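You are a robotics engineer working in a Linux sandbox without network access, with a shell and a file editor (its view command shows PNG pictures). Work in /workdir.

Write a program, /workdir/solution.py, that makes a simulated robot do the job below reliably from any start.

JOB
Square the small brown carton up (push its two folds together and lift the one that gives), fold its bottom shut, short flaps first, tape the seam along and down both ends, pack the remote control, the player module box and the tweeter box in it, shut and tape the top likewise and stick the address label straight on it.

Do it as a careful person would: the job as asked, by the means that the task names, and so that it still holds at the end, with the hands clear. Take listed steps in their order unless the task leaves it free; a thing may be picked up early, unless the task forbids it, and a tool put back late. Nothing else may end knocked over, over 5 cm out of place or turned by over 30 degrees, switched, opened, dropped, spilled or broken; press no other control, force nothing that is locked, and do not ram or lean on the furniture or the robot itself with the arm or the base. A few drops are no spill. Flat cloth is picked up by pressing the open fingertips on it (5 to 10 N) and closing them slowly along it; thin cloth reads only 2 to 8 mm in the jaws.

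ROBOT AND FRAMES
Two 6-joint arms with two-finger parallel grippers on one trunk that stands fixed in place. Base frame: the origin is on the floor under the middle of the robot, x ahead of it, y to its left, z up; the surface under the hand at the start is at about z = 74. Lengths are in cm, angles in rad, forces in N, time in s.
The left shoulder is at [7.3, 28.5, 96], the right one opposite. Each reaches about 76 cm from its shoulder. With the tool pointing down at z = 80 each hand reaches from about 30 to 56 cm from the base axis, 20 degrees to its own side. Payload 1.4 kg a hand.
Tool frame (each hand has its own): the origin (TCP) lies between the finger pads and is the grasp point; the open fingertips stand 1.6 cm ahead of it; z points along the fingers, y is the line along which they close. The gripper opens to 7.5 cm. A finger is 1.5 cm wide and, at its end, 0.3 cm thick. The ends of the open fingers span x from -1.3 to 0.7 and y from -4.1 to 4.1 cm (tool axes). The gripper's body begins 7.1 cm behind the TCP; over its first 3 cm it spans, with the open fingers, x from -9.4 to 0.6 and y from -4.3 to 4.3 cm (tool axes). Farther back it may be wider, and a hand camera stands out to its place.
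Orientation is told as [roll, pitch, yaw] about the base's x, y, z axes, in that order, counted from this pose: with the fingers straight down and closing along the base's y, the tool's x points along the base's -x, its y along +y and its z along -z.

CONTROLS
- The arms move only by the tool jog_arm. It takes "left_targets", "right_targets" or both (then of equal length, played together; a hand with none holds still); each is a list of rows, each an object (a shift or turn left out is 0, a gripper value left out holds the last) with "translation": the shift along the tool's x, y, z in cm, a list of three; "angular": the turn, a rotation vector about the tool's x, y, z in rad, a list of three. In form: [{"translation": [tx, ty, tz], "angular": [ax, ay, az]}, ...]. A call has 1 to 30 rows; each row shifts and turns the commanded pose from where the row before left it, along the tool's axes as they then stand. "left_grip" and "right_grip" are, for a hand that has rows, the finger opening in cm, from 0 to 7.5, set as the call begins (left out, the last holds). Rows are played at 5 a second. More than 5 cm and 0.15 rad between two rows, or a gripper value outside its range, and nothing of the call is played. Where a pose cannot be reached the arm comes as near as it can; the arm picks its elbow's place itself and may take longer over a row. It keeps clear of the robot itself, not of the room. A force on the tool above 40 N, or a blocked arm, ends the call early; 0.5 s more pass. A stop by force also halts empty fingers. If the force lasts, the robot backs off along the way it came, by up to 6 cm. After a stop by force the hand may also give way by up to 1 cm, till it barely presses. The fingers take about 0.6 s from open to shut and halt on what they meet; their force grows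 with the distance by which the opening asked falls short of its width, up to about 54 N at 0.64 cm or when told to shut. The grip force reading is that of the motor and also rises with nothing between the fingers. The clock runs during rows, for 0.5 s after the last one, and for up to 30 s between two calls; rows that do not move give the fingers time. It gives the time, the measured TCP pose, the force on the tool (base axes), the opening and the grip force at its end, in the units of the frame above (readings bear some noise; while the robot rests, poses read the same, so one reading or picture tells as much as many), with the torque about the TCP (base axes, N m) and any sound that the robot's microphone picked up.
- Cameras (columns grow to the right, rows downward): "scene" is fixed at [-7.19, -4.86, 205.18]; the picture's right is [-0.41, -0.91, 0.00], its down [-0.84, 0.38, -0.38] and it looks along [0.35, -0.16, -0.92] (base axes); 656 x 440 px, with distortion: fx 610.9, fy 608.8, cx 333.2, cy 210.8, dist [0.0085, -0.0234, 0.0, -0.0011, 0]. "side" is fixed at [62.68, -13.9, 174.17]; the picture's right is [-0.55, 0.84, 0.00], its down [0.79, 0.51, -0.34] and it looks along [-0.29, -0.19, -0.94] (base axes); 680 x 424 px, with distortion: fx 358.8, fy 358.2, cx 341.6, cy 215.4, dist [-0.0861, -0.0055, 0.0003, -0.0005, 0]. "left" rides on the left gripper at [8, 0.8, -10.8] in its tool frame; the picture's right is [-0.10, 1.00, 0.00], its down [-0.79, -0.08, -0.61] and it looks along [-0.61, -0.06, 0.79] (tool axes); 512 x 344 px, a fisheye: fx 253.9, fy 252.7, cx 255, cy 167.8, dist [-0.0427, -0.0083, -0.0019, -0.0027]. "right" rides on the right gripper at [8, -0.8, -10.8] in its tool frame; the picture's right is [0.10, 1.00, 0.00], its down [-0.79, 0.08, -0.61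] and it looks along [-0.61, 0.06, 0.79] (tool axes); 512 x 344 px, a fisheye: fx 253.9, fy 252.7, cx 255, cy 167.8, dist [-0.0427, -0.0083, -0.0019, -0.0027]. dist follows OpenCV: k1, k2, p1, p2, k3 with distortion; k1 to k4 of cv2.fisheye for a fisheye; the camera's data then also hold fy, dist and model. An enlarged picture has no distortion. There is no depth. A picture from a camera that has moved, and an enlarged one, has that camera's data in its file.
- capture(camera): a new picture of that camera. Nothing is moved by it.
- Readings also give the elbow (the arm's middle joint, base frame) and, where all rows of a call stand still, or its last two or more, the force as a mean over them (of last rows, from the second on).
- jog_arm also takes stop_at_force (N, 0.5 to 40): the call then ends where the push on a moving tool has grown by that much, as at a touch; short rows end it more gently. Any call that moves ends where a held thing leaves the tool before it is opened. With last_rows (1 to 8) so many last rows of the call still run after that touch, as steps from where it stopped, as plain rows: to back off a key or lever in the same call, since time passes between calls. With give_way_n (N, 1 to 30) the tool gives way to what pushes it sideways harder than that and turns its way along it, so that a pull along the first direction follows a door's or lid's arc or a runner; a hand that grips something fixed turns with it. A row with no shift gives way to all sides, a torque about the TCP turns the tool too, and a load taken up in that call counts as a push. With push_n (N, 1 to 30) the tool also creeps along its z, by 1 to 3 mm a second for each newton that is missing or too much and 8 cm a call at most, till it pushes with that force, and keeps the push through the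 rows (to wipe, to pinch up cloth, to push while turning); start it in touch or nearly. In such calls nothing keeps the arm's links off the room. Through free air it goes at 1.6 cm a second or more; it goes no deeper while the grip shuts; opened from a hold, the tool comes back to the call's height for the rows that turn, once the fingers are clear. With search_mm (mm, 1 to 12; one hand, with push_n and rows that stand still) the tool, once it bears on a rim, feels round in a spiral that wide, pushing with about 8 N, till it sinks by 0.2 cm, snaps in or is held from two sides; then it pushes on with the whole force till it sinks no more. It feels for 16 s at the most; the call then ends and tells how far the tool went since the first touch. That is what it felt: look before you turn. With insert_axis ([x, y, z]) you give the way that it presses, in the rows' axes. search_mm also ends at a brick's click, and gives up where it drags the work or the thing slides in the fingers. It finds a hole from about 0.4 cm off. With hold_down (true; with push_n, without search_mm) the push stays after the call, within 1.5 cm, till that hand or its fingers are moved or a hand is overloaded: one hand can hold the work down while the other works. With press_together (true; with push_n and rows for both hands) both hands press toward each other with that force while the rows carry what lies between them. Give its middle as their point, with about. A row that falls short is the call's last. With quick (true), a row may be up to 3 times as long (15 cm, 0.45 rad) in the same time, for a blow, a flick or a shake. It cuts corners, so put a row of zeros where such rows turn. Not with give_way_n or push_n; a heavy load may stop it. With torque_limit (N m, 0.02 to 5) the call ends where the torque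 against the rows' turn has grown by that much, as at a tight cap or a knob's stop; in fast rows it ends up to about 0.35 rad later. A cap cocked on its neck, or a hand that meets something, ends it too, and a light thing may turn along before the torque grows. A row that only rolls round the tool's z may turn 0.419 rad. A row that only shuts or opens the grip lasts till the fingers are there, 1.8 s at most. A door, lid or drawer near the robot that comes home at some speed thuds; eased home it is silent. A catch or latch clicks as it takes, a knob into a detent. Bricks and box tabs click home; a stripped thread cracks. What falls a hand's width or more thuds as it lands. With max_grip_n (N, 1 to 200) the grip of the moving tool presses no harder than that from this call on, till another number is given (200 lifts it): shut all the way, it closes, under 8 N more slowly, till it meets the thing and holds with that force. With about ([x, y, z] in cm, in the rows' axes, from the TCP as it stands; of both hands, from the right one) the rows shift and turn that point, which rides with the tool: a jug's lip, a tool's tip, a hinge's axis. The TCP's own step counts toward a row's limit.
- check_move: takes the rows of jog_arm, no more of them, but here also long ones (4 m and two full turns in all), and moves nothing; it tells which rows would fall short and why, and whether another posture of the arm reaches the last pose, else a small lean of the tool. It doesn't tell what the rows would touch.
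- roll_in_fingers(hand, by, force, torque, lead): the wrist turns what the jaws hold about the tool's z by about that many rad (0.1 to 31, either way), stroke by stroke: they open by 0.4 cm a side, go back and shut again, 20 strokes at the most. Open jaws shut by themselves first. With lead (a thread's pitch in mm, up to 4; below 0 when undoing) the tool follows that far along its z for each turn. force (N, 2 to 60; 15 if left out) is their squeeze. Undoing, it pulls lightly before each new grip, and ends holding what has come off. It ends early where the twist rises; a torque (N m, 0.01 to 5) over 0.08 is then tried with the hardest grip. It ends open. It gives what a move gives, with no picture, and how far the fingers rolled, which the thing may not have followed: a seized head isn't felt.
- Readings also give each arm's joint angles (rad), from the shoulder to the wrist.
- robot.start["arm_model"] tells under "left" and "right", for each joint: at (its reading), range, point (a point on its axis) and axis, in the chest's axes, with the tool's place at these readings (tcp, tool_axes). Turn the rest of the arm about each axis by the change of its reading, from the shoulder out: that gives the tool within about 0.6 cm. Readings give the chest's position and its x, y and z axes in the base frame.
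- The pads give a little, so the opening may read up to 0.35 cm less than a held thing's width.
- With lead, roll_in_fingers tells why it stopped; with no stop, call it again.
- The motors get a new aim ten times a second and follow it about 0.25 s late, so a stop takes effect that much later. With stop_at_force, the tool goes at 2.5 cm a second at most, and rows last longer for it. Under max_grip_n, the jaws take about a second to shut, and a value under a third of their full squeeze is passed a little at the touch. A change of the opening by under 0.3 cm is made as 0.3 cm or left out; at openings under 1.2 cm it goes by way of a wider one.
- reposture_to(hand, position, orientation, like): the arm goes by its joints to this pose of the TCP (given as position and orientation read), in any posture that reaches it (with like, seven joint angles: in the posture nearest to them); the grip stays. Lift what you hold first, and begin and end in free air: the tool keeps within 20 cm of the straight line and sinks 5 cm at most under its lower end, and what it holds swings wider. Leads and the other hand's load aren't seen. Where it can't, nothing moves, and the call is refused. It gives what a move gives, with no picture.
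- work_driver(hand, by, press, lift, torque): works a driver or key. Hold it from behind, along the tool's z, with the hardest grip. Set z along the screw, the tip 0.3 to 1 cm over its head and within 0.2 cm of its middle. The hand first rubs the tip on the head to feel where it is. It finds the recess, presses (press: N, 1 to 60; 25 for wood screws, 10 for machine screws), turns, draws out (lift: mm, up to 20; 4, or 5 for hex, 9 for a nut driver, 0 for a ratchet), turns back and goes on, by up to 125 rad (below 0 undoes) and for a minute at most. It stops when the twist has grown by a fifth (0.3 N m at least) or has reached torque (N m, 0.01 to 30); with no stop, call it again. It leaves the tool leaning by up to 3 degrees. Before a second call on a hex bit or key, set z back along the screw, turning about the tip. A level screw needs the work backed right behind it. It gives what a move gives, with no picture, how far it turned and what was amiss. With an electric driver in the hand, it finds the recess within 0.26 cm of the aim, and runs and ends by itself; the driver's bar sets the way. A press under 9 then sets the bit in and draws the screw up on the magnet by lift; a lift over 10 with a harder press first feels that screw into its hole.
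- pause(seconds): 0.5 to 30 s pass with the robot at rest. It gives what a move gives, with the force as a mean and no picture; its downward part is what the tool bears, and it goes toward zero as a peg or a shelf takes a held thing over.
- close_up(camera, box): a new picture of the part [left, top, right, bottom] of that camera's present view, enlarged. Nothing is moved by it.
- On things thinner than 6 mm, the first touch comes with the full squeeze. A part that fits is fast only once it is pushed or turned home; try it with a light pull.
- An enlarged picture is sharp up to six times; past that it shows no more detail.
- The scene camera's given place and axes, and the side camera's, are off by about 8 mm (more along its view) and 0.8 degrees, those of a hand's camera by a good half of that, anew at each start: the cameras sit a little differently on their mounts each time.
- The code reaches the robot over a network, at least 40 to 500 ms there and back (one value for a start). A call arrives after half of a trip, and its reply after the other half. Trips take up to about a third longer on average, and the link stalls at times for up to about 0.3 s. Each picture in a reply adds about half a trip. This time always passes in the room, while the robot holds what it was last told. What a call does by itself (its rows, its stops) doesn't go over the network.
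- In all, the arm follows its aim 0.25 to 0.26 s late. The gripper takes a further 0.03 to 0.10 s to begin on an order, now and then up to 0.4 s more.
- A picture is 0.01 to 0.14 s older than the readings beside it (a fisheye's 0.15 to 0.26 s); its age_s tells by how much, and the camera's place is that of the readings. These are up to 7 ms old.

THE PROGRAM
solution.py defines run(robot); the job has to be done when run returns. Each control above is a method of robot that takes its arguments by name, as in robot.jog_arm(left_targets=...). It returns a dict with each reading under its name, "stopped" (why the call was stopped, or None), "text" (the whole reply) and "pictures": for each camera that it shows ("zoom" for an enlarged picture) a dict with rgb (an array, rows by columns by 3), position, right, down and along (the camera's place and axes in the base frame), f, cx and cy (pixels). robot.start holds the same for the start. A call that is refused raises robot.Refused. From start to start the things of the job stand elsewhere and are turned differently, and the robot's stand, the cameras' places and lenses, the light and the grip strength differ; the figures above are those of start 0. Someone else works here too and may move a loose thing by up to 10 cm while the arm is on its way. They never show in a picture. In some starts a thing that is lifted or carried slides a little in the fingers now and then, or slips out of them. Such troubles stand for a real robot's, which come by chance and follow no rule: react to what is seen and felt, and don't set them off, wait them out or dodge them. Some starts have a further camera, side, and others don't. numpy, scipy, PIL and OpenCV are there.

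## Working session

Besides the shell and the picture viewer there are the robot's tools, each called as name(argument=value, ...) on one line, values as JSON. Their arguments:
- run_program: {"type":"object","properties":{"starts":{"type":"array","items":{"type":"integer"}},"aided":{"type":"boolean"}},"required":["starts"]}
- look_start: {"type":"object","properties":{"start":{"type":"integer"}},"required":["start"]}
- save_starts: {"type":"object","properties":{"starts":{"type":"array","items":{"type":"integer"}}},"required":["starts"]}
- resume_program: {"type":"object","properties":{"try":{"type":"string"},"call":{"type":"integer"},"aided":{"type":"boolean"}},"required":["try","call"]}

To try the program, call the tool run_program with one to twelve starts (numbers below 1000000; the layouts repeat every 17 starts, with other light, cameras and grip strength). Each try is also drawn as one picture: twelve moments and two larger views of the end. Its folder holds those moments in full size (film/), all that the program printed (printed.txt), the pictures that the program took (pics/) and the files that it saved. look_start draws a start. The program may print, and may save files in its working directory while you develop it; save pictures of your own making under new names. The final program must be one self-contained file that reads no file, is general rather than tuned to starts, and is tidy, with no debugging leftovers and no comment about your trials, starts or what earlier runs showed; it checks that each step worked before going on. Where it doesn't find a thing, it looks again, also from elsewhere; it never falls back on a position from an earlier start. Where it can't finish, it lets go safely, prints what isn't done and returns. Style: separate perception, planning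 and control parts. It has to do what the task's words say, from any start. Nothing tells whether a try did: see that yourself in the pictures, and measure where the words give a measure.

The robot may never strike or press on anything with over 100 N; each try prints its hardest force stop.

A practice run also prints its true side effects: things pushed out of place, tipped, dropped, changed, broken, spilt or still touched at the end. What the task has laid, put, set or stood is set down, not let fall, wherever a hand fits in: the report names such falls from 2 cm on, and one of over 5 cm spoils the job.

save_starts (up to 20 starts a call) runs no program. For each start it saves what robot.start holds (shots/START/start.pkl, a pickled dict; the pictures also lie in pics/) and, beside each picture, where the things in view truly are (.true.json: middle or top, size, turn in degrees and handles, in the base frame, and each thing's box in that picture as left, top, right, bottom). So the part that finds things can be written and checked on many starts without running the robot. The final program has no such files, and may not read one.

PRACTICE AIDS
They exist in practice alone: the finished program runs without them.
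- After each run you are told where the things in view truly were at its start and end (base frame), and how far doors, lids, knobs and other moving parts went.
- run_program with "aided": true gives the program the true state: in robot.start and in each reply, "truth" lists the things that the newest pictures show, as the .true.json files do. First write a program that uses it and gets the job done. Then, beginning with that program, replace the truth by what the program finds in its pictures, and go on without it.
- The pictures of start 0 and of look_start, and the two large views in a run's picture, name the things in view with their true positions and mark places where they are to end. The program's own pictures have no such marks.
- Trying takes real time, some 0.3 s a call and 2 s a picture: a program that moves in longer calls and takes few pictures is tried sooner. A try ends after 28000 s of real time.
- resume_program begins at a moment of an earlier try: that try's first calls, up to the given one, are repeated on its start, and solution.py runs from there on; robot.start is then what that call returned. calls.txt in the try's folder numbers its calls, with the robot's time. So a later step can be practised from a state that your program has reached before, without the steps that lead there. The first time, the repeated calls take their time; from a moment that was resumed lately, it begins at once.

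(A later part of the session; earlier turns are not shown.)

```bash
cd /workdir && ls && wc -l src/*.py && cat tmp/fc.py && tail -60 src/c5_things.py
```

```text
dev
pics
runs
shots
solution.py
src
start0
tmp
   165 src/a_geometry.py
   312 src/b_models.py
   155 src/c1_pictures.py
   115 src/c2_search.py
   192 src/c3_fit.py
    69 src/c4_eyes.py
   237 src/c5_things.py
   190 src/d1_planning.py
   514 src/d2_plans.py
   196 src/d3_places.py
   212 src/e_control.py
   226 src/f_work.py
    35 src/g1_survey.py
    96 src/g2_things.py
   169 src/g3_carton.py
   166 src/g4_tape.py
    95 src/g5_pack.py
    62 src/h_run.py
  3206 total
import sys; sys.path.insert(0,'/workdir/dev')
from data import *
import sol
np.set_printoptions(precision=1,floatmode='fixed',sign=' ')
_f=sol.fit
def f(*a):
    global E; E=_f(*a); return E
sol.fit=f
for d in sorted(glob.glob('/workdir/runs/069_start*'))+sorted(glob.glob('/workdir/runs/065_start*')):
    run=d.split('/')[-1]
    if not os.path.exists(d+'/held.pkl'): continue
    F=list(stream(d+'/fits.pkl')); Hh=list(stream(d+'/held.pkl')); T=dict(stream(d+'/truth.pkl')); last=-9; k=0
    for n,step,cmd,aims,r,loads,hs in stream(d+'/hist.pkl'):
        if RIGHT in hs and getattr(aims[RIGHT],'stage',step.split('.')[-1])=='climb' and n>last+8:
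            last=n; k+=1
            if k not in (1,3) : continue
            fs=[f for f in F if f[0]<=n+4][-1]; c,cal,W=fs[7],fs[6],fs[5]; W.lost=set(); W.carton=c; held=[h for h in Hh if h[0]<=n][-1][-1]
            P,_=load_obs(run,cal,lambda o:n<o['n']<=n+4)
            exp=cal.arm(RIGHT).pose(P[0].joints[RIGHT])@held; t=T[n]['red tape gun'] if 'red tape gun' in T[n] else None
            if t is None: continue
            tc=true_carton({**T[n]}) if 'C left wall' in T[n] and 'C right wall' in T[n] else None
            I=inverse(attitude(c.foot)); e=rotate(I,np.array(t['centre'])-origin(exp@GUN_LYING)); out=[]
            if tc: e=e-rotate(I,apply(tc.foot,10*X)-apply(c.foot,10*X))
            for cams in (('scene',),('scene','side')):
                g=fit_carried(W,GUN,exp,[p for p in P if p.camera in cams],cal); out+=[rotate(I,origin(g@GUN_LYING)-origin(exp@GUN_LYING)),'%.1f'%rotate(I,apply(g@GUN_LYING,ROLLER)-apply(exp@GUN_LYING,ROLLER))[1],'%.2f'%E.support]
            print(run[1:3],run[9:].ljust(2),n,e,'' if tc else '?',*out)
               for picture in pictures)


def fit_label(world, expected, droop, pictures, calibration):
    """The label's pose near an expected one, or None. It hangs down from its free end by about this droop, which is left out."""
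    def varied(along, across, yaw, pitch=0.):
        return expected @ shift(-LABEL_HOLD) @ turn(Z, yaw) @ turn(Y, pitch) @ shift(LABEL_HOLD + along, across)

    for picture in pictures:
        picture.loads = {}
    estimate = fit(Model(lambda *values: standing(varied(*values), LABEL), 'white'), pictures,
                   Estimate.guess(calibration, [0, 0, 0, droop], [1.2, 1.2, .15, .01 + droop / 3]), world.obstacles('carton', 'label'))
    return varied(*estimate.values[:3]) if estimate.support > .35 else None


def calibrate(world, calibration, pictures):
    """Learn the errors of arms and cameras from many views of the flat carton. Tells whether enough of them agree."""
    model = Model(lambda x, y, yaw: Carton(x, y, yaw, shear=FLAT).boxes(), 'card')
    obstacles, agreeing = world.obstacles('carton'), []
    prior = estimate = Estimate.guess(calibration, planar(world.carton.foot), [2, 2, .1])
    for picture in pictures:
        better = fit(model, [picture], estimate, obstacles)
        if better.support > .4:
            estimate = better
            agreeing.append(picture)
    if any(sum(picture.camera == hand for picture in agreeing) < .7 * sum(picture.camera == hand for picture in pictures) for hand in HANDS):
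        return False
    estimate = fit(model, agreeing, prior, obstacles, estimate.mean)
    calibration.errors = calibration.surveyed = estimate.errors
    calibration.certainty = leading(estimate.certainty, ERRORS)
    world.carton = Carton(*estimate.values, shear=FLAT)
    return True


def fit_held(name, held, picture, calibration):
    """Where a thing has slid to between the jaws, as the pose of its foot in the tool's frame."""
    tool = Calibration(calibration.surveyed).arm(picture.camera).pose(picture.joints[picture.camera])
    _, colour, shape = LOOKS[name]

    def slid(x, z, angle):
        return shift(x, 0, z) @ turn(Y, angle) @ held

    picture.loads = {}
    near, far = (fit(Model(lambda *slip: shape(tool @ slid(*slip)), colour), [picture], Estimate.guess(calibration, np.zeros(3), doubt))
                 for doubt in ([.4, .4, .06], [2, 2.5, .2]))
    best = far if far.support > near.support + .15 else near
    return slid(*best.values) if best.support > .4 else held


def fit_carried(world, name, expected, pictures, calibration):
    """Where cameras in the room see a thing in a hand, near its pose by the arm's readings."""
    def moved(*motion):
        return at(origin(expected)) @ twist(np.array(motion)) @ attitude(expected)

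    _, colour, shape = LOOKS[name]
    for picture in pictures:
        picture.loads = {}
    estimate = fit(Model(lambda *motion: shape(moved(*motion)), colour), pictures,
                   Estimate.guess(calibration, np.zeros(6), [1, 1, .5, .015, .015, .015]), world.obstacles())
    return moved(*estimate.values) if estimate.support > .4 else expected
```

```bash
cd /workdir && cat src/g4_tape.py src/h_run.py
```

```text
# =============================================================================
# The job: shutting and taping
# =============================================================================

# How the upper flaps come to rest when they are let go, after each step of shutting them.
RESTING_FLAPS = OPEN, (0., 1.1, 0., 1.1), (.5, 1.47, 0., 1.47), (.55, 1.5, .8, 1.5), (.85, 1.53, .85, 1.53), SHUT


def tuck(work):
    """Fold the short flaps in. The right hand stays on them; the stages of its plan are returned."""
    arms, world = work.arms, work.world
    short = work.approach('carton', tucking)
    work.play(short, lower=.4)
    arms.push(short['fold'], 4.5)
    work.play(short, ease=.4)
    arms.move({RIGHT: short['leave'][RIGHT]}, .6)
    world.carton = replace(world.carton, shear=QUARTER)
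    work.check_flaps({LEFT_END: 1.8, RIGHT_END: 1.08})
    holder = work.plan(holding(world.carton))
    for _ in range(3):
        arms.move(holder['ready'], grips={RIGHT: WIDE_OPEN})
        work.play(holder, fold=.35)
        work.expect({RIGHT_END: QUARTER})
        aside = apply(inverse(world.carton.foot) @ arms.pose(RIGHT), TIP)[0]
        if abs(aside) < .5:
            break
        displace(holder, RIGHT, at(rotate(world.carton.foot, -aside * X)))
    arms.move({LEFT: short['leave'][LEFT]}, .6)
    world.carton = world.carton.folded({LEFT_END: QUARTER})
    return holder


def crease(work, holder=None):
    """Bend the long flaps so far that they stay over the short ones."""
    arms, world = work.arms, work.world
    near = work.approach('carton', creasing, busy=bool(holder))
    work.play(near, reach=.5)
    pinch_flaps(work, CREASE_GRIP, LEFT)
    work.play(near, start=.6)
    if arms.miss(LEFT)[2] > 1.2:
        raise Trouble('the near flap jams on a short one')
    if holder:
        work.play(holder, leave=.6)
    work.play(near, finish=.6)
    world.carton = world.carton.folded({NEAR: CREASED})
    far = work.approach('carton', creasing_far, busy=True)
    work.play(far, touch=.4)
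    arms.push(near['brace'] | far['fold'], 5)
    arms.move(near['back'] | far['leave'], .5)
    arms.grip({LEFT: 2.5})
    work.play(near, leave=.6)
    work.check_flaps(dict(enumerate(RESTING_FLAPS[3])))


def shut(work):
    """Fold the long flaps flat. The left hand stays on them; the stages of its plan are returned."""
    arms, world, far = work.arms, work.world, None
    if world.carton.flaps[FAR] < NEARLY_SHUT:
        far = work.approach('carton', closing_far)
        work.play(far, touch=.4)
        arms.push(far['fold'], 4)
        arms.move({LEFT: far['leave'][LEFT]})
        world.carton = world.carton.folded({FAR: QUARTER})
    lid = work.approach('carton', pressing, busy=bool(far))
    work.play(lid, lower=.5)
    if world.carton.flaps[NEAR] < NEARLY_SHUT:
        arms.push(lid['fold'], 4.5)
    work.play(lid, press=.5)
    if norm(arms.miss(LEFT)[:2]) > 2.5 or not .1 < arms.miss(LEFT)[2] < 2:
        raise Trouble('the long flaps do not lie flat')
    if far:
        arms.move({RIGHT: far['leave'][RIGHT]}, .7)
    work.check_flaps(dict(enumerate(SHUT)))
    return lid


def lies_at(place, goal):
    apart, turned = distance(place, goal)
    return apart < 2 and turned < .15


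def shift_gun(work, plan, goal):
    arms = work.arms
    stages = work.approach(GUN, partial(plan, goal=goal))
    work.play(stages, lower=.4)
    arms.shut(30, RIGHT)
    if plan is righting:
        work.world.lost.add(GUN)
    arms.move({RIGHT: [raised(aim.pose, arms.miss(RIGHT)[2]) for aim in stages['slide'][RIGHT]]}, .4)
    work.world.places[GUN] = goal
    arms.grip({RIGHT: arms.opening(RIGHT) + 3})
    work.play(stages, leave=.5)


def ready_gun(work):
    """See to it that the gun lies hub up, near its home and off the work spot, so that it can be taken for taping."""
    world, zone = work.world, work_zone(work.spot)
    for _ in range(9):
        work.look(GUN)
        place = world.places[GUN]
        astray = distance(place, work.gun_stand)[0] > (3 if zone.gap(bulk(GUN, place).rim_points()).min() < 0 else 11)
        if rest_of(GUN, place) != HUB_UP:
            shift_gun(work, righting, righting_place(work.calibration, world))
        elif work.room(taking_gun(place), GUN) < .8 and not lies_at(place, stand := gun_stand(work.calibration, world, zone, place)):
            shift_gun(work, shifting_gun, stand)
            work.gun_stand = work.gun_stand if astray else stand
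        elif astray:
            work.gun_stand = gun_stand(work.calibration, world, zone, work.gun_home)
            pick_up(work, RIGHT, GUN, taking_gun)
            put_down(work, RIGHT, work.gun_stand)
        else:
            return
    raise Trouble('the tape gun cannot be laid ready')


def lay_strip(work, lid):
    """Tape up the right end wall and along the seam past its middle. The left hand holds the lid until the tape does."""
    arms, world = work.arms, work.world
    pick_up(work, RIGHT, GUN, taking_gun, busy=True)
    work.approach('carton', partial(taping, held=arms.loads[RIGHT].pose), busy=True)
    strip = work.plan(taping(world.carton, work.regard(RIGHT).pose))
    work.play(strip, ready=.5)
    arms.move({**strip['touch'], LEFT: lid['press'][LEFT] + lid['brace'][LEFT]}, .3)
    arms.move({**strip['climb'], LEFT: lid['brace'][LEFT] + lid['press'][LEFT]}, .25)
    before = world.carton.foot
    work.glance('carton')
    displace(strip, RIGHT, world.carton.foot @ inverse(before))
    arms.move({RIGHT: strip['climb'][RIGHT][-1:]}, .4)
    work.play(strip, press=.3)
    work.play(lid, leave=.6)
    work.play(strip, roll=.25, cut=.5)
    put_down(work, RIGHT, world.places[GUN])


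def is_taped(work):
    world = work.world
    if not world.carton.is_shut:
        return False
    world.carton = world.carton.folded(dict(enumerate(SHUT)))
    pictures = work.peer(apply(world.carton.top, 7 * X), rotate(world.carton.foot, X + Z))
    work.sight('carton', pictures)
    return shows_tape(world.carton, pictures)


def seal(work):
    """Shut the upper mouth, from whatever state it is in, and tape the half of the seam that is on the right."""
    world = work.world
    for _ in range(4):
        work.foresee(world.carton, *(world.carton.folded(dict(enumerate(flaps))) for flaps in RESTING_FLAPS))
        world.carton = read_flaps(world, work.judge())
        ready_gun(work)
        if is_taped(work):
            return
        if max(world.carton.flaps[:4]) < .3 and min(world.carton.flaps[4:]) < NEARLY_SHUT:
            true_up(work)
        else:
            centre(work)
        if world.carton.flaps[NEAR] < .3 or min(world.carton.flaps[flap] for flap in SHORT_FLAPS) < 1.22:
            spread(work, LONG_FLAPS)
            crease(work, tuck(work))
        elif world.carton.flaps[NEAR] < .7 and world.carton.flaps[FAR] < .4:
            crease(work)
        lay_strip(work, shut(work))
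    raise Trouble('the tape does not stick all along')


# =============================================================================
# The job: its steps in their order
# =============================================================================

def return_gun(work):
    for _ in range(4):
        work.look(GUN)
        if lies_at(work.world.places[GUN], work.gun_home):
            return
        shift_gun(work, shifting_gun, work.gun_home)
    raise Trouble('the tape gun cannot be shifted')


def stand_clear(work):
    work.look_around(dict.fromkeys(HANDS, origin(work.world.carton.top)))


STEPS = (('find the things', survey),
         ('make room', make_room),
         ('square the carton up', square_up),
         ('stand it bottom up', stand_up),
         ('shut the bottom and tape it from one end', seal),
         ('turn it end for end', turn_about),
         ('tape the bottom from the other end', seal),
         ('stand it on its bottom', stand_up),
         *((f'pack the {name}', partial(pack, name=name)) for name in BERTHS),
         ('shut the top and tape it from one end', seal),
         ('turn it end for end', turn_about),
         ('tape the top from the other end', seal),
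         ('stick the label on', stick_label),
         ('put the tape gun back', return_gun),
         ('take the hands clear', stand_clear))
ATTEMPTS = 7


def persist(work, step):
    """Do a step; after trouble, let go and take it up again. Returns the last trouble if it cannot be done."""
    work.immovable = set()
    for _ in range(ATTEMPTS):
        try:
            work.review()
            if work.outcomes:
                work.judge()
            step(work)
            return None
        except Trouble as trouble:
            last = trouble
        for _ in range(3):
            with suppress(Trouble):
                let_go(work)
                break
    return last


def run(robot):
    work = Work(robot)
    for number, (_, step) in enumerate(STEPS):
        if trouble := persist(work, step):
            print(f'Stopped because {trouble}. Not done: ' + '; '.join(what for what, _ in STEPS[number:]) + '.')
            return
```

```bash
cd /workdir && cat src/f_work.py src/e_control.py
```

```text
# =============================================================================
# The job: seeing, planning and moving put together
# =============================================================================

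class Work:
    def __init__(self, robot):
        self.calibration = Calibration()
        self.arms = Arms(robot, self.calibration)
        self.eyes = Eyes(robot, self.arms, self.calibration)
        self.world = World()
        self.spot = self.bed = self.gun_home = self.gun_stand = self.label_hold = None
        self.outcomes, self.immovable = [], set()

    def choose(self, ways, *without):
        """The numbers of the best ways, and their room. A single hand also keeps clear of the other one."""
        others = None if len(ways) == 2 else self.arms.balls(OTHER[next(iter(ways))])
        return choose(self.calibration, ways, self.world.obstacles(*without), others)

    def room(self, ways, *without):
        return choose(self.calibration, ways, self.world.obstacles(*without))[1]

    def plan(self, ways):
        """The stages of the best ways to work on the carton."""
        return chosen(ways, self.choose(ways, 'carton')[0])

    def approach(self, name, *plans, busy=False):
        """Take the hands to where the first good plan for a thing begins, and see that the thing is still there.

        Returns the plan's stages. A hand that has no part in it makes way, unless it is busy.
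        """
        def made(plan):
            return plan(self.world.carton if name == 'carton' else self.world.places[name])

        for _ in range(5):
            rated = []
            for plan in plans:
                ways = made(plan)
                rated.append((*(self.choose(ways, name) if busy else choose(self.calibration, ways, self.world.obstacles(name))), plan))
                if rated[-1][1] > 1:
                    break
            numbers, room, plan = max(rated, key=lambda rating: rating[1])
            ways, before = made(plan), self.world.place(name)
            if room < .5 and not busy and not self.arms.loads and make_way(self, name, ways):
                continue
            if room < -1.5:
                raise Trouble(f'the hands have no room at the {name}')
            self.go_to(ways, numbers, busy)
            self.look(name, stay=busy)
            apart, turned = distance(before, self.world.place(name))
            if apart < 2.5 and turned < .25:
                stages = chosen(made(plan), numbers)
                if apart + 10 * turned > .7:
                    self.arms.move(stages['ready'])
                return stages
        raise Trouble(f'the {name} does not stay in its place')

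    def go_to(self, ways, numbers, busy=False):
        """Take the hands to the first poses of these ways."""
        goals = {hand: ways[hand].poses[number, 0] for hand, number in numbers.items()}
        grips = {hand: ways[hand].opening for hand in ways if hand not in self.arms.loads}
        if len(ways) == 1 and not busy:
            (hand, number), = numbers.items()
            arm = self.calibration.arm(hand)
            joints, swept = arm.solve(ways[hand].poses[number])[0], np.tile(np.pad(ways[hand].swept[::7], [(0, 0), (0, 1)]), 2)
            for coming in (joints[:1], np.linspace(self.arms.joints(hand), joints[0], 6)):
                needed = np.vstack([*arm.balls(np.vstack([coming, joints]), WIDE_OPEN), swept])
                if ball_gaps(self.arms.balls(OTHER[hand]), needed).min() < 6 + len(coming):
                    goals[OTHER[hand]] = self.view(OTHER[hand], origin(goals[hand]), 38, others=needed + [0, 0, 0, 4 + len(coming)] * 2)
                if self.routes(goals, grips):
                    break
        self.travel(goals, grips)

    def play(self, stages, **paces):
        for name, pace in paces.items():
            self.arms.move(stages[name], pace)

    def release(self, hand, place, opening):
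        """Open the jaws, and note where their load is left."""
        name = self.arms.loads.pop(hand).name
        self.world.held.discard(name)
        self.world.places[name] = place
        self.arms.aims[hand] = Aim(self.arms.aims[hand].pose)
        self.arms.grip({hand: opening})

    def regard(self, hand):
        """See how its load now lies in a hand."""
        load = self.arms.loads[hand]
        load.pose = fit_held(load.name, load.pose, *self.eyes.take(hand), self.calibration)
        return load

    def routes(self, goals, grips):
        """Clear routes of the hands to poses: one move for both if they can go together, else one for each, or none."""
        arms, obstacles = self.arms, self.world.obstacles()
        openings = {hand: max(arms.opening(hand), grips.get(hand, 0)) for hand in HANDS}

        def balls(hand, joints):
            return self.calibration.arm(hand).balls(joints, openings[hand], arms.load_balls(hand))

        def routed(hand, others):
            arm = self.calibration.arm(hand)
            goal = np.clip(arm.solve(goals[hand])[0], JOINT_LOW, JOINT_HIGH)
            return route(arm, arms.joints(hand), goal, openings[hand], arms.load_balls(hand), obstacles, balls(OTHER[hand], others))

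        for first in goals:
            second = OTHER[first]
            routes = {first: routed(first, arms.joints(second))}
            if routes[first] is not None and second in goals:
                routes[second] = routed(second, routes[first][-1])
            if any(way is None for way in routes.values()):
                continue
            if second in goals:
                together = in_step(routes)
                gaps = ball_gaps(*(balls(hand, np.linspace(way[:-1], way[1:], 20)) for hand, way in together.items())).min(-1)
                if gaps.min() > min(3, gaps[0, 0] - .3, gaps[-1, -1] - .3):
                    return [{hand: way[1:] for hand, way in together.items()}]
                if ball_gaps(balls(first, routes[first][-1]), balls(second, routes[second][0])).min() < min(2, gaps[-1, -1] - .3):
                    continue
            return [{hand: way[1:]} for hand, way in routes.items()]
        return []

    def travel(self, goals, grips=None):
        """Take the hands through free air to poses."""
        grips = grips or {}
        moves = self.routes(goals, grips)
        if not moves:
            raise Trouble('there is no clear way for the hands')
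        for ways in moves:
            self.arms.follow(ways, .55 if self.arms.loads.keys() & ways else 1., {hand: grips[hand] for hand in grips.keys() & ways})

    def view(self, hand, target, far, liking=lambda joints: 0, others=None):
        """A pose from which the hand's camera sees a point, clear of other balls or else of the other arm."""
        poses = viewing(target, far * np.array([.9, 1.05, 1.2, 1.5, 2]), span(.6, 1.5, .15),
                        bearing(hand, target) + span(-1.4, 1.4, .35), span(-1, 1, .5))
        joints = self.calibration.arm(hand).solve(poses)[0]
        eyes, screens = apply(poses, Calibration.LENS), self.world.obstacles('carton') + TRUNK
        hidden = np.mean([screens.hide(target + vec(aside, 0, 8), eyes) for aside in (-5, 0, 5)], 0)
        remote = np.maximum(norm(eyes - target) / far - 1.2, 0)
        ways = Ways(WIDE_OPEN, liking(joints) - stride(joints, self.arms.joints(hand)) / 80 - 6 * hidden - 12 * remote,
                    load=self.arms.load_balls(hand), slack=np.full(HAND_BALLS, -2.), look=[poses])
        others = self.arms.balls(OTHER[hand]) if others is None else others
        return poses[choose(self.calibration, {hand: ways}, self.world.obstacles(), others)[0][hand]]

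    def look_around(self, targets=None, far=38):
        """Pictures from all cameras, with those of the hands on a point each, by default on either side of the table."""
        targets = targets or {LEFT: apply(self.world.table, vec(20, 22)), RIGHT: apply(self.world.table, vec(88, 22))}
        left, arm = self.view(LEFT, targets[LEFT], far, others=np.array([[30, -50, 105, 22.] * 2])), self.calibration.arm(LEFT)
        right = self.view(RIGHT, targets[RIGHT], far, others=arm.balls(arm.solve(left)[0], WIDE_OPEN))
        self.travel({LEFT: left, RIGHT: right})
        return self.eyes.take(*HANDS, *self.eyes.fixed)

    def peer(self, target, direction):
        """Pictures of a point, with the right hand's camera in this direction from it."""
        def liking(joints):
            return 15 * unit(apply(tool_pose(RIGHT, joints), Calibration.LENS) - target) @ unit(direction)

        self.travel({RIGHT: self.view(RIGHT, target, 30, liking)})
        return self.eyes.watch(target, 25)

    def watch(self, name):
        middle = origin(self.world.carton.middle if name == 'carton' else self.world.places[name])
        return self.eyes.watch(middle, 25 if name == 'carton' else 20)

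    def sight(self, name, pictures, within=NEARBY):
        return recognise(self.world, name, pictures, self.calibration, within)

    def glance(self, name, within=NEARBY):
        return self.sight(name, self.watch(name), within)

    def review(self):
        """See whether any of the loose things has been moved."""
        pictures = self.eyes.take(*self.eyes.fixed)
        for name in (GUN, *GOODS):
            if name in self.world.places.keys() - self.world.held:
                self.sight(name, pictures)

    def look(self, name, stay=False):
        """See where a thing is now. Unless the hands have to stay, they look from elsewhere if need be."""
        if self.glance(name) or stay:
            return
        pictures = self.look_around(dict.fromkeys(HANDS, origin(self.world.place(name))), 32)
        if not self.sight(name, pictures):
            self.world.lost |= {name} & {GUN, *GOODS}
            self.seek(name, pictures)

    def seek(self, name, pictures):
        """Find a thing anywhere on the table, in these pictures or in further ones from other places."""
        tries = [{hand: apply(self.world.table, vec(52 + SIDE[hand] * aside, deep)) for hand in HANDS}
                 for aside, deep in ((25, 30), (10, 18), (40, 12))]
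        if not self.sight(name, pictures, ANYWHERE) and not any(self.sight(name, self.look_around(targets, 32), ANYWHERE) for targets in tries):
            raise Trouble(f'the {name} is nowhere to be seen')

    def foresee(self, *outcomes):
        """Note the states in which the next moves may leave the carton, the intended one first."""
        self.outcomes = outcomes

    def judge(self):
        """See which of the foreseen states the carton is in, and return the pictures that show it."""
        world, outcomes = self.world, self.outcomes or [self.world.carton]
        world.carton, target = outcomes[0], origin(outcomes[0].middle)
        pictures = self.eyes.watch(target, 25)
        for attempt in range(3):
            if attempt == 2:
                pictures = self.look_around(dict.fromkeys(HANDS, target))
            carton, estimate = find_carton(world, outcomes, pictures, self.calibration, (0, NEARBY + 4, ANYWHERE)[attempt])
            if estimate.support > .45 - .05 * attempt:
                world.carton, self.calibration.errors, self.outcomes = carton, estimate.errors, []
                return pictures
        raise Trouble('the carton is not as expected')

    def expect(self, angles):
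        """See where the carton is, now that these flaps are folded, and return the pictures that show it."""
        world = self.world
        world.carton, pictures = world.carton.folded(angles), self.watch('carton')
        if not recognise(world, 'carton', pictures, self.calibration):
            raise Trouble('the carton is not as expected')
        return pictures

    def check_flaps(self, angles):
        """See that the carton is in its place, with these flaps folded about so far."""
        world, pictures = self.world, self.expect(angles)
        seen = read_flaps(world, pictures)
        if any(seen.flaps[flap] < min(angle, QUARTER) - .3 for flap, angle in angles.items()):
            world.carton = seen
            raise Trouble('a flap does not fold')


# =============================================================================
# Control
# =============================================================================

ROW_SHIFT, ROW_TURN = 4.4, .132
# Friction keeps a joint this far behind its command.
JOINT_LAG = .004


@dataclass
class Load:
    """A thing in a hand: its foot in the tool's frame, and from that its balls and centre of weight."""
    name: str
    pose: np.ndarray
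    width: float
    shape: np.ndarray
    weight: float = 0.
    balance: np.ndarray = field(default_factory=vec)

    @property
    def balls(self):
        return place_balls(self.pose, self.shape)


class Arms:
    """Moves the hands to true poses. The joints are springs, so a force is a command beyond the pose."""

    def __init__(self, robot, calibration):
        self.robot, self.calibration = robot, calibration
        self.readings = robot.start
        self.commands = {hand: read_pose(robot.start, hand) for hand in HANDS}
        self.aims = {hand: Aim(self.commands[hand]) for hand in HANDS}
        self.lags = {hand: np.zeros(6) for hand in HANDS}
        self.loads = {}

    def joints(self, hand):
        return read_joints(self.readings, hand)

    def bent(self, hand):
        """The joint angles with what the links give under their load."""
        joints, wrench = self.joints(hand), self.aims[hand].wrench + self._weight(hand, self.aims[hand].pose)
        return joints - FLEX * deflection(hand, joints, wrench)

    def pose(self, hand):
        return self.calibration.arm(hand).pose(self.bent(hand))

    def miss(self, hand, point=TIP):
        """Where a point of the tool is, from where it is aimed."""
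        return apply(self.pose(hand), point) - apply(self.aims[hand].pose, point)

    def opening(self, hand):
        return self.readings[hand + '_grip_width']

    def holds(self, hand):
        return hand in self.loads and abs(self.opening(hand) - self.loads[hand].width) < .8

    def load_balls(self, hand):
        return self.loads[hand].balls if hand in self.loads else None

    def balls(self, hand):
        return self.calibration.arm(hand).balls(self.joints(hand), self.opening(hand), self.load_balls(hand))

    def force(self, hand, point=TIP):
        """The force that a point of the tool exerts, judged by how far the joints trail their command."""
        read, pose = self.joints(hand), read_pose(self.readings, hand)
        trail = solve_joints(hand, self.commands[hand])[0] - self._resting_command(hand)
        per_newton = deflection(hand, read, wrench_at(pose, point, np.eye(3)))
        weights = np.sqrt(JOINT_STIFFNESS)
        return np.linalg.lstsq((per_newton * weights).T, trail * weights, rcond=None)[0]

    def move(self, ways, pace=1., grips=None, **options):
        """Take each hand in straight lines through its aims (or bare poses), both hands in step."""
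        count = max(len(way) for way in ways.values())
        corners = {}
        for hand, way in ways.items():
            aims = as_aims(way)
            corners[hand] = [self.aims[hand]] + aims + aims[-1:] * (count - len(aims))
        poses, wrenches = {hand: [] for hand in ways}, {hand: [] for hand in ways}
        for index in range(count):
            pieces = int(max(self._rows(aims[index].pose, aims[index + 1].pose) for aims in corners.values()) * 1.05) + 1
            shares = np.arange(1, pieces + 1) / pieces
            for hand, aims in corners.items():
                first, last = aims[index:index + 2]
                poses[hand].extend(blend(first.pose, last.pose, shares))
                wrenches[hand].extend(first.wrench + shares[:, None] * (last.wrench - first.wrench))
        self.aims.update({hand: aims[-1] for hand, aims in corners.items()})
        self._play({hand: self._command_joints(hand, np.array(poses[hand]), np.array(wrenches[hand])) for hand in ways},
                   pace, grips, options)

    def push(self, ways, force):
        """Go through aims whose wrenches are those for one newton, with the force that it takes to keep up with them.

        The force is a first guess, and the last one is returned.
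        """
        for aims in zip(*ways.values()):
            aims = dict(zip(ways, aims))
            for _ in range(4):
                self.move({hand: [Aim(aim.pose, force * aim.wrench)] for hand, aim in aims.items()}, .3)
                lag = -sum(self.miss(hand) @ aim.wrench[:3] for hand, aim in aims.items())
                give = sum(deflection(hand, self.joints(hand), aim.wrench) ** 2 @ JOINT_STIFFNESS for hand, aim in aims.items())
                force = np.clip(force + np.clip(.7 * lag / give, -2, 2), 1, 12)
                if lag < .4 * len(aims):
                    break
        return force

    def lower(self, hand, way):
        """Go down through aims in short steps, and tell whether nothing held the hand up."""
        for aim in as_aims(way):
            first = self.aims[hand].pose
            for pose in blend(first, aim.pose, np.linspace(0, 1, int(distance(first, aim.pose)[0] / 2.2) + 2)[1:]):
                self.move({hand: [pose]}, .3)
                if self.miss(hand)[2] > 1.2:
                    return False
        return True

    def follow(self, routes, pace=1., grips=None):
        """Take the hands through free air by way of these joint angles."""
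        poses = {hand: self.calibration.arm(hand).pose(joints) for hand, joints in routes.items()}
        self.aims.update({hand: Aim(way[-1]) for hand, way in poses.items()})
        self._play({hand: self._command_joints(hand, way, np.zeros(6)) for hand, way in poses.items()}, pace, grips, {})
        self.trim(*routes)

    def grip(self, openings, force=200):
        """Set the jaws, and wait until they are there."""
        self.move({hand: [self.aims[hand]] * 3 for hand in openings}, grips=openings, max_grip_n=force)

    def shut(self, force, *hands):
        """Shut the jaws until they press, and return the least opening that is left."""
        self.grip(dict.fromkeys(hands, 0), force)
        for _ in range(3):
            if any(self.readings[hand + '_grip_force'] < 9 and self.opening(hand) > .12 for hand in hands):
                self.move({hand: [self.aims[hand]] * 2 for hand in hands})
        return min(map(self.opening, hands))

    def trim(self, *hands):
        """In free air a hand rests close to its command, which keeps the record of that from drifting."""
        for hand in hands:
            resting = tool_pose(hand, self._resting_command(hand))
            apart, turned = distance(self.commands[hand], resting)
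            self.commands[hand] = blend(self.commands[hand], resting, .6 if apart < 1 and turned < .05 else 1.)

    def _resting_command(self, hand):
        read = self.joints(hand)
        return read + self.lags[hand] + deflection(hand, read, self._weight(hand, self.aims[hand].pose))

    @staticmethod
    def _rows(first, last):
        apart, turned = distance(first, last)
        return np.maximum(apart / ROW_SHIFT, turned / ROW_TURN)

    def _weight(self, hand, pose):
        load = self.loads.get(hand)
        return np.zeros(6) if load is None else wrench_at(pose, apply(load.pose, load.balance), load.weight * Z)

    def _command_joints(self, hand, poses, wrenches):
        """Where a joint would pass its limit, the tool gives up its direction and keeps its tip in place."""
        arm, tips = self.calibration.arm(hand), apply(poses, TIP)
        for _ in range(6):
            joints = arm.solve(poses)[0]
            lead = (1 + FLEX) * deflection(hand, joints, wrenches + self._weight(hand, poses))
            commanded = np.clip(joints + lead, JOINT_LOW + [.03, .03, .35, .03, .03, .03], JOINT_HIGH - .03)
            if np.allclose(commanded, joints + lead):
                break
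            poses = tip_at(tips, attitude(arm.pose(commanded - lead)))
        last = solve_joints(hand, self.commands[hand])[0] - self.lags[hand]
        for joints, step in zip(commanded, np.diff(commanded, axis=0, prepend=[last])):
            self.lags[hand] = np.clip(self.lags[hand] + step, -JOINT_LAG, JOINT_LAG)
            joints += self.lags[hand]
        return commanded

    def _play(self, paths, pace, grips, options):
        """Cut ways through commanded joint angles into rows, and play them."""
        paths = {hand: np.vstack([solve_joints(hand, self.commands[hand])[0], path]) for hand, path in paths.items()}
        fine = [tool_pose(hand, np.linspace(path[:-1], path[1:], 9)) for hand, path in paths.items()]
        counts = np.max([8 * self._rows(poses[:-1], poses[1:]).max(0) for poses in fine], 0) // pace + 1
        poses = {hand: tool_pose(hand, np.concatenate([np.linspace(a, b, int(count) + 1)[1:]
                                                       for a, b, count in zip(path, path[1:], counts)]))
                 for hand, path in paths.items()}
        for start in range(0, int(counts.sum()), 30):
            self._jog({hand: np.concatenate([[self.commands[hand]], way[start:start + 30]]) for hand, way in poses.items()},
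                      {hand + '_grip': float(np.clip(opening, 0, WIDE_OPEN)) for hand, opening in (grips or {}).items()} | options)

    def _jog(self, ways, arguments):
        """Play one call through commanded poses, and keep track of where it leaves the commands."""
        for hand, way in ways.items():
            arguments[hand + '_targets'] = [{'translation': origin(row).tolist(), 'angular': rotation_vector(row).tolist()}
                                            for row in inverse(way[:-1]) @ way[1:]]
        try:
            self.readings = self.robot.jog_arm(**arguments)
        except self.robot.Refused as refusal:
            self._give_up(f'a move was refused ({refusal})')
        if self.readings['stopped']:
            self.commands = {hand: read_pose(self.readings, hand) for hand in HANDS}
            self._give_up(f'a move was stopped ({self.readings["stopped"]})')
        shorts = re.findall(r'(left|right) hand out of reach.*?row (\d+).*?short by ([\d.]+) cm', self.readings['text'])
        row = min(int(short[1]) for short in shorts) if shorts else len(way) - 1
        self.commands.update({hand: way[row] for hand, way in ways.items()})
        for hand, _, short in shorts:
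            resting = tool_pose(hand, self._resting_command(hand))
            apart = distance(self.commands[hand], resting)[0]
            self.commands[hand] = blend(self.commands[hand], resting, min(float(short) / (apart + .01), 1))
        if any(float(short[2]) > 2 for short in shorts):
            self._give_up('a hand does not reach its aim')
        if row < len(way) - 1:
            self._jog({hand: np.concatenate([blend(self.commands[hand], way[row + 1], [0, .5]), way[row + 1:]])
                       for hand, way in ways.items()}, arguments)

    def _give_up(self, reason):
        self.aims = {hand: Aim(self.pose(hand)) for hand in HANDS}
        raise Trouble(reason)
```

```bash
cd /workdir && sed -i "s/getattr(aims\[RIGHT\],'stage',step.split('.')\[-1\])/getattr(aims[RIGHT],'name','')/" tmp/fc.py && time python3 tmp/fc.py
```

```text
69 0  291 [-0.4  0.0  0.5]  [-0.1 -0.4 -0.1] -0.4 0.56 [-0.0 -0.7  0.2] -0.7 0.60
69 13 428 [ 0.1  0.2  0.3]  [ 0.3 -0.1  0.0] -0.1 0.71 [ 0.0 -0.2  0.4] -0.2 0.88
69 14 331 [ 0.2  0.3  0.5]  [ 0.3 -0.7 -0.1] -0.7 0.46 [ 0.0 -1.0  0.1] -0.9 0.55
69 5  321 [ 0.2 -2.1 -0.3]  [ 0.1 -2.3 -0.3] -2.4 0.68 [ 0.1 -2.3 -0.3] -2.4 0.69
69 5  477 [ 0.4 -2.1 -0.3]  [ 0.0  0.0  0.0] 0.0 0.11 [ 0.2 -2.0 -0.5] -2.2 0.66
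69 7  460 [ 0.2  0.5  0.6]  [ 0.3  0.7  0.2] 0.7 0.71 [-0.0  0.2  0.4] 0.2 0.58
69 7  998 [-0.1 -0.0  0.4] ? [ 0.2  0.1  0.0] 0.1 0.75 [ 0.1 -0.3  0.4] -0.2 0.66
69 9  314 [ 0.1  0.2  0.8]  [ 0.0  0.0  0.0] 0.0 0.00 [-0.1 -0.0  0.0] 0.3 0.67
69 9  801 [-0.2  0.5  0.9] ? [ 0.2 -0.2 -0.1] -0.3 0.63 [ 0.0  0.0  0.0] 0.0 0.37
65 0  371 [-0.0  0.4  0.4] ? [-0.0 -0.2 -0.1] -0.2 0.54 [ 0.1 -0.4  0.1] -0.4 0.60
65 0  559 [-0.5  0.2  0.4]  [-0.1 -0.2 -0.1] -0.1 0.54 [-0.0 -0.3  0.1] -0.3 0.55
65 12 264 [-0.4  0.4  0.5]  [-0.1 -0.0 -0.1] -0.0 0.59 [-0.2 -0.2  0.1] -0.2 0.61
65 16 369 [-0.2  0.2  0.6]  [ 0.0  0.0  0.0] 0.0 0.29 [-0.2 -0.4  0.4] -0.3 0.49
65 2  307 [-0.1  0.2  0.6]  [ 0.3 -0.0  0.0] -0.0 0.65 [ 0.3 -0.0  0.1] -0.1 0.50
65 3  261 [-0.2 -0.1  0.4]  [ 0.3 -0.6 -0.1] -0.6 0.65 [ 0.3 -0.6 -0.0] -0.6 0.69
65 3  426 [-0.1 -0.1  0.5]  [ 0.4 -0.9 -0.1] -0.9 0.65 [ 0.4 -0.9 -0.1] -0.8 0.68
65 4  261 [-0.3  0.2  0.4]  [ 0.0  0.0  0.0] 0.0 0.04 [ 0.0  0.0  0.0] 0.0 0.18
65 4  803 [-0.4  0.1  0.3] ? [ 0.0  0.0  0.0] 0.0 0.11 [ 0.0  0.0  0.0] 0.0 0.34
real	0m9.326s
user	0m7.289s
sys	0m1.516s
```

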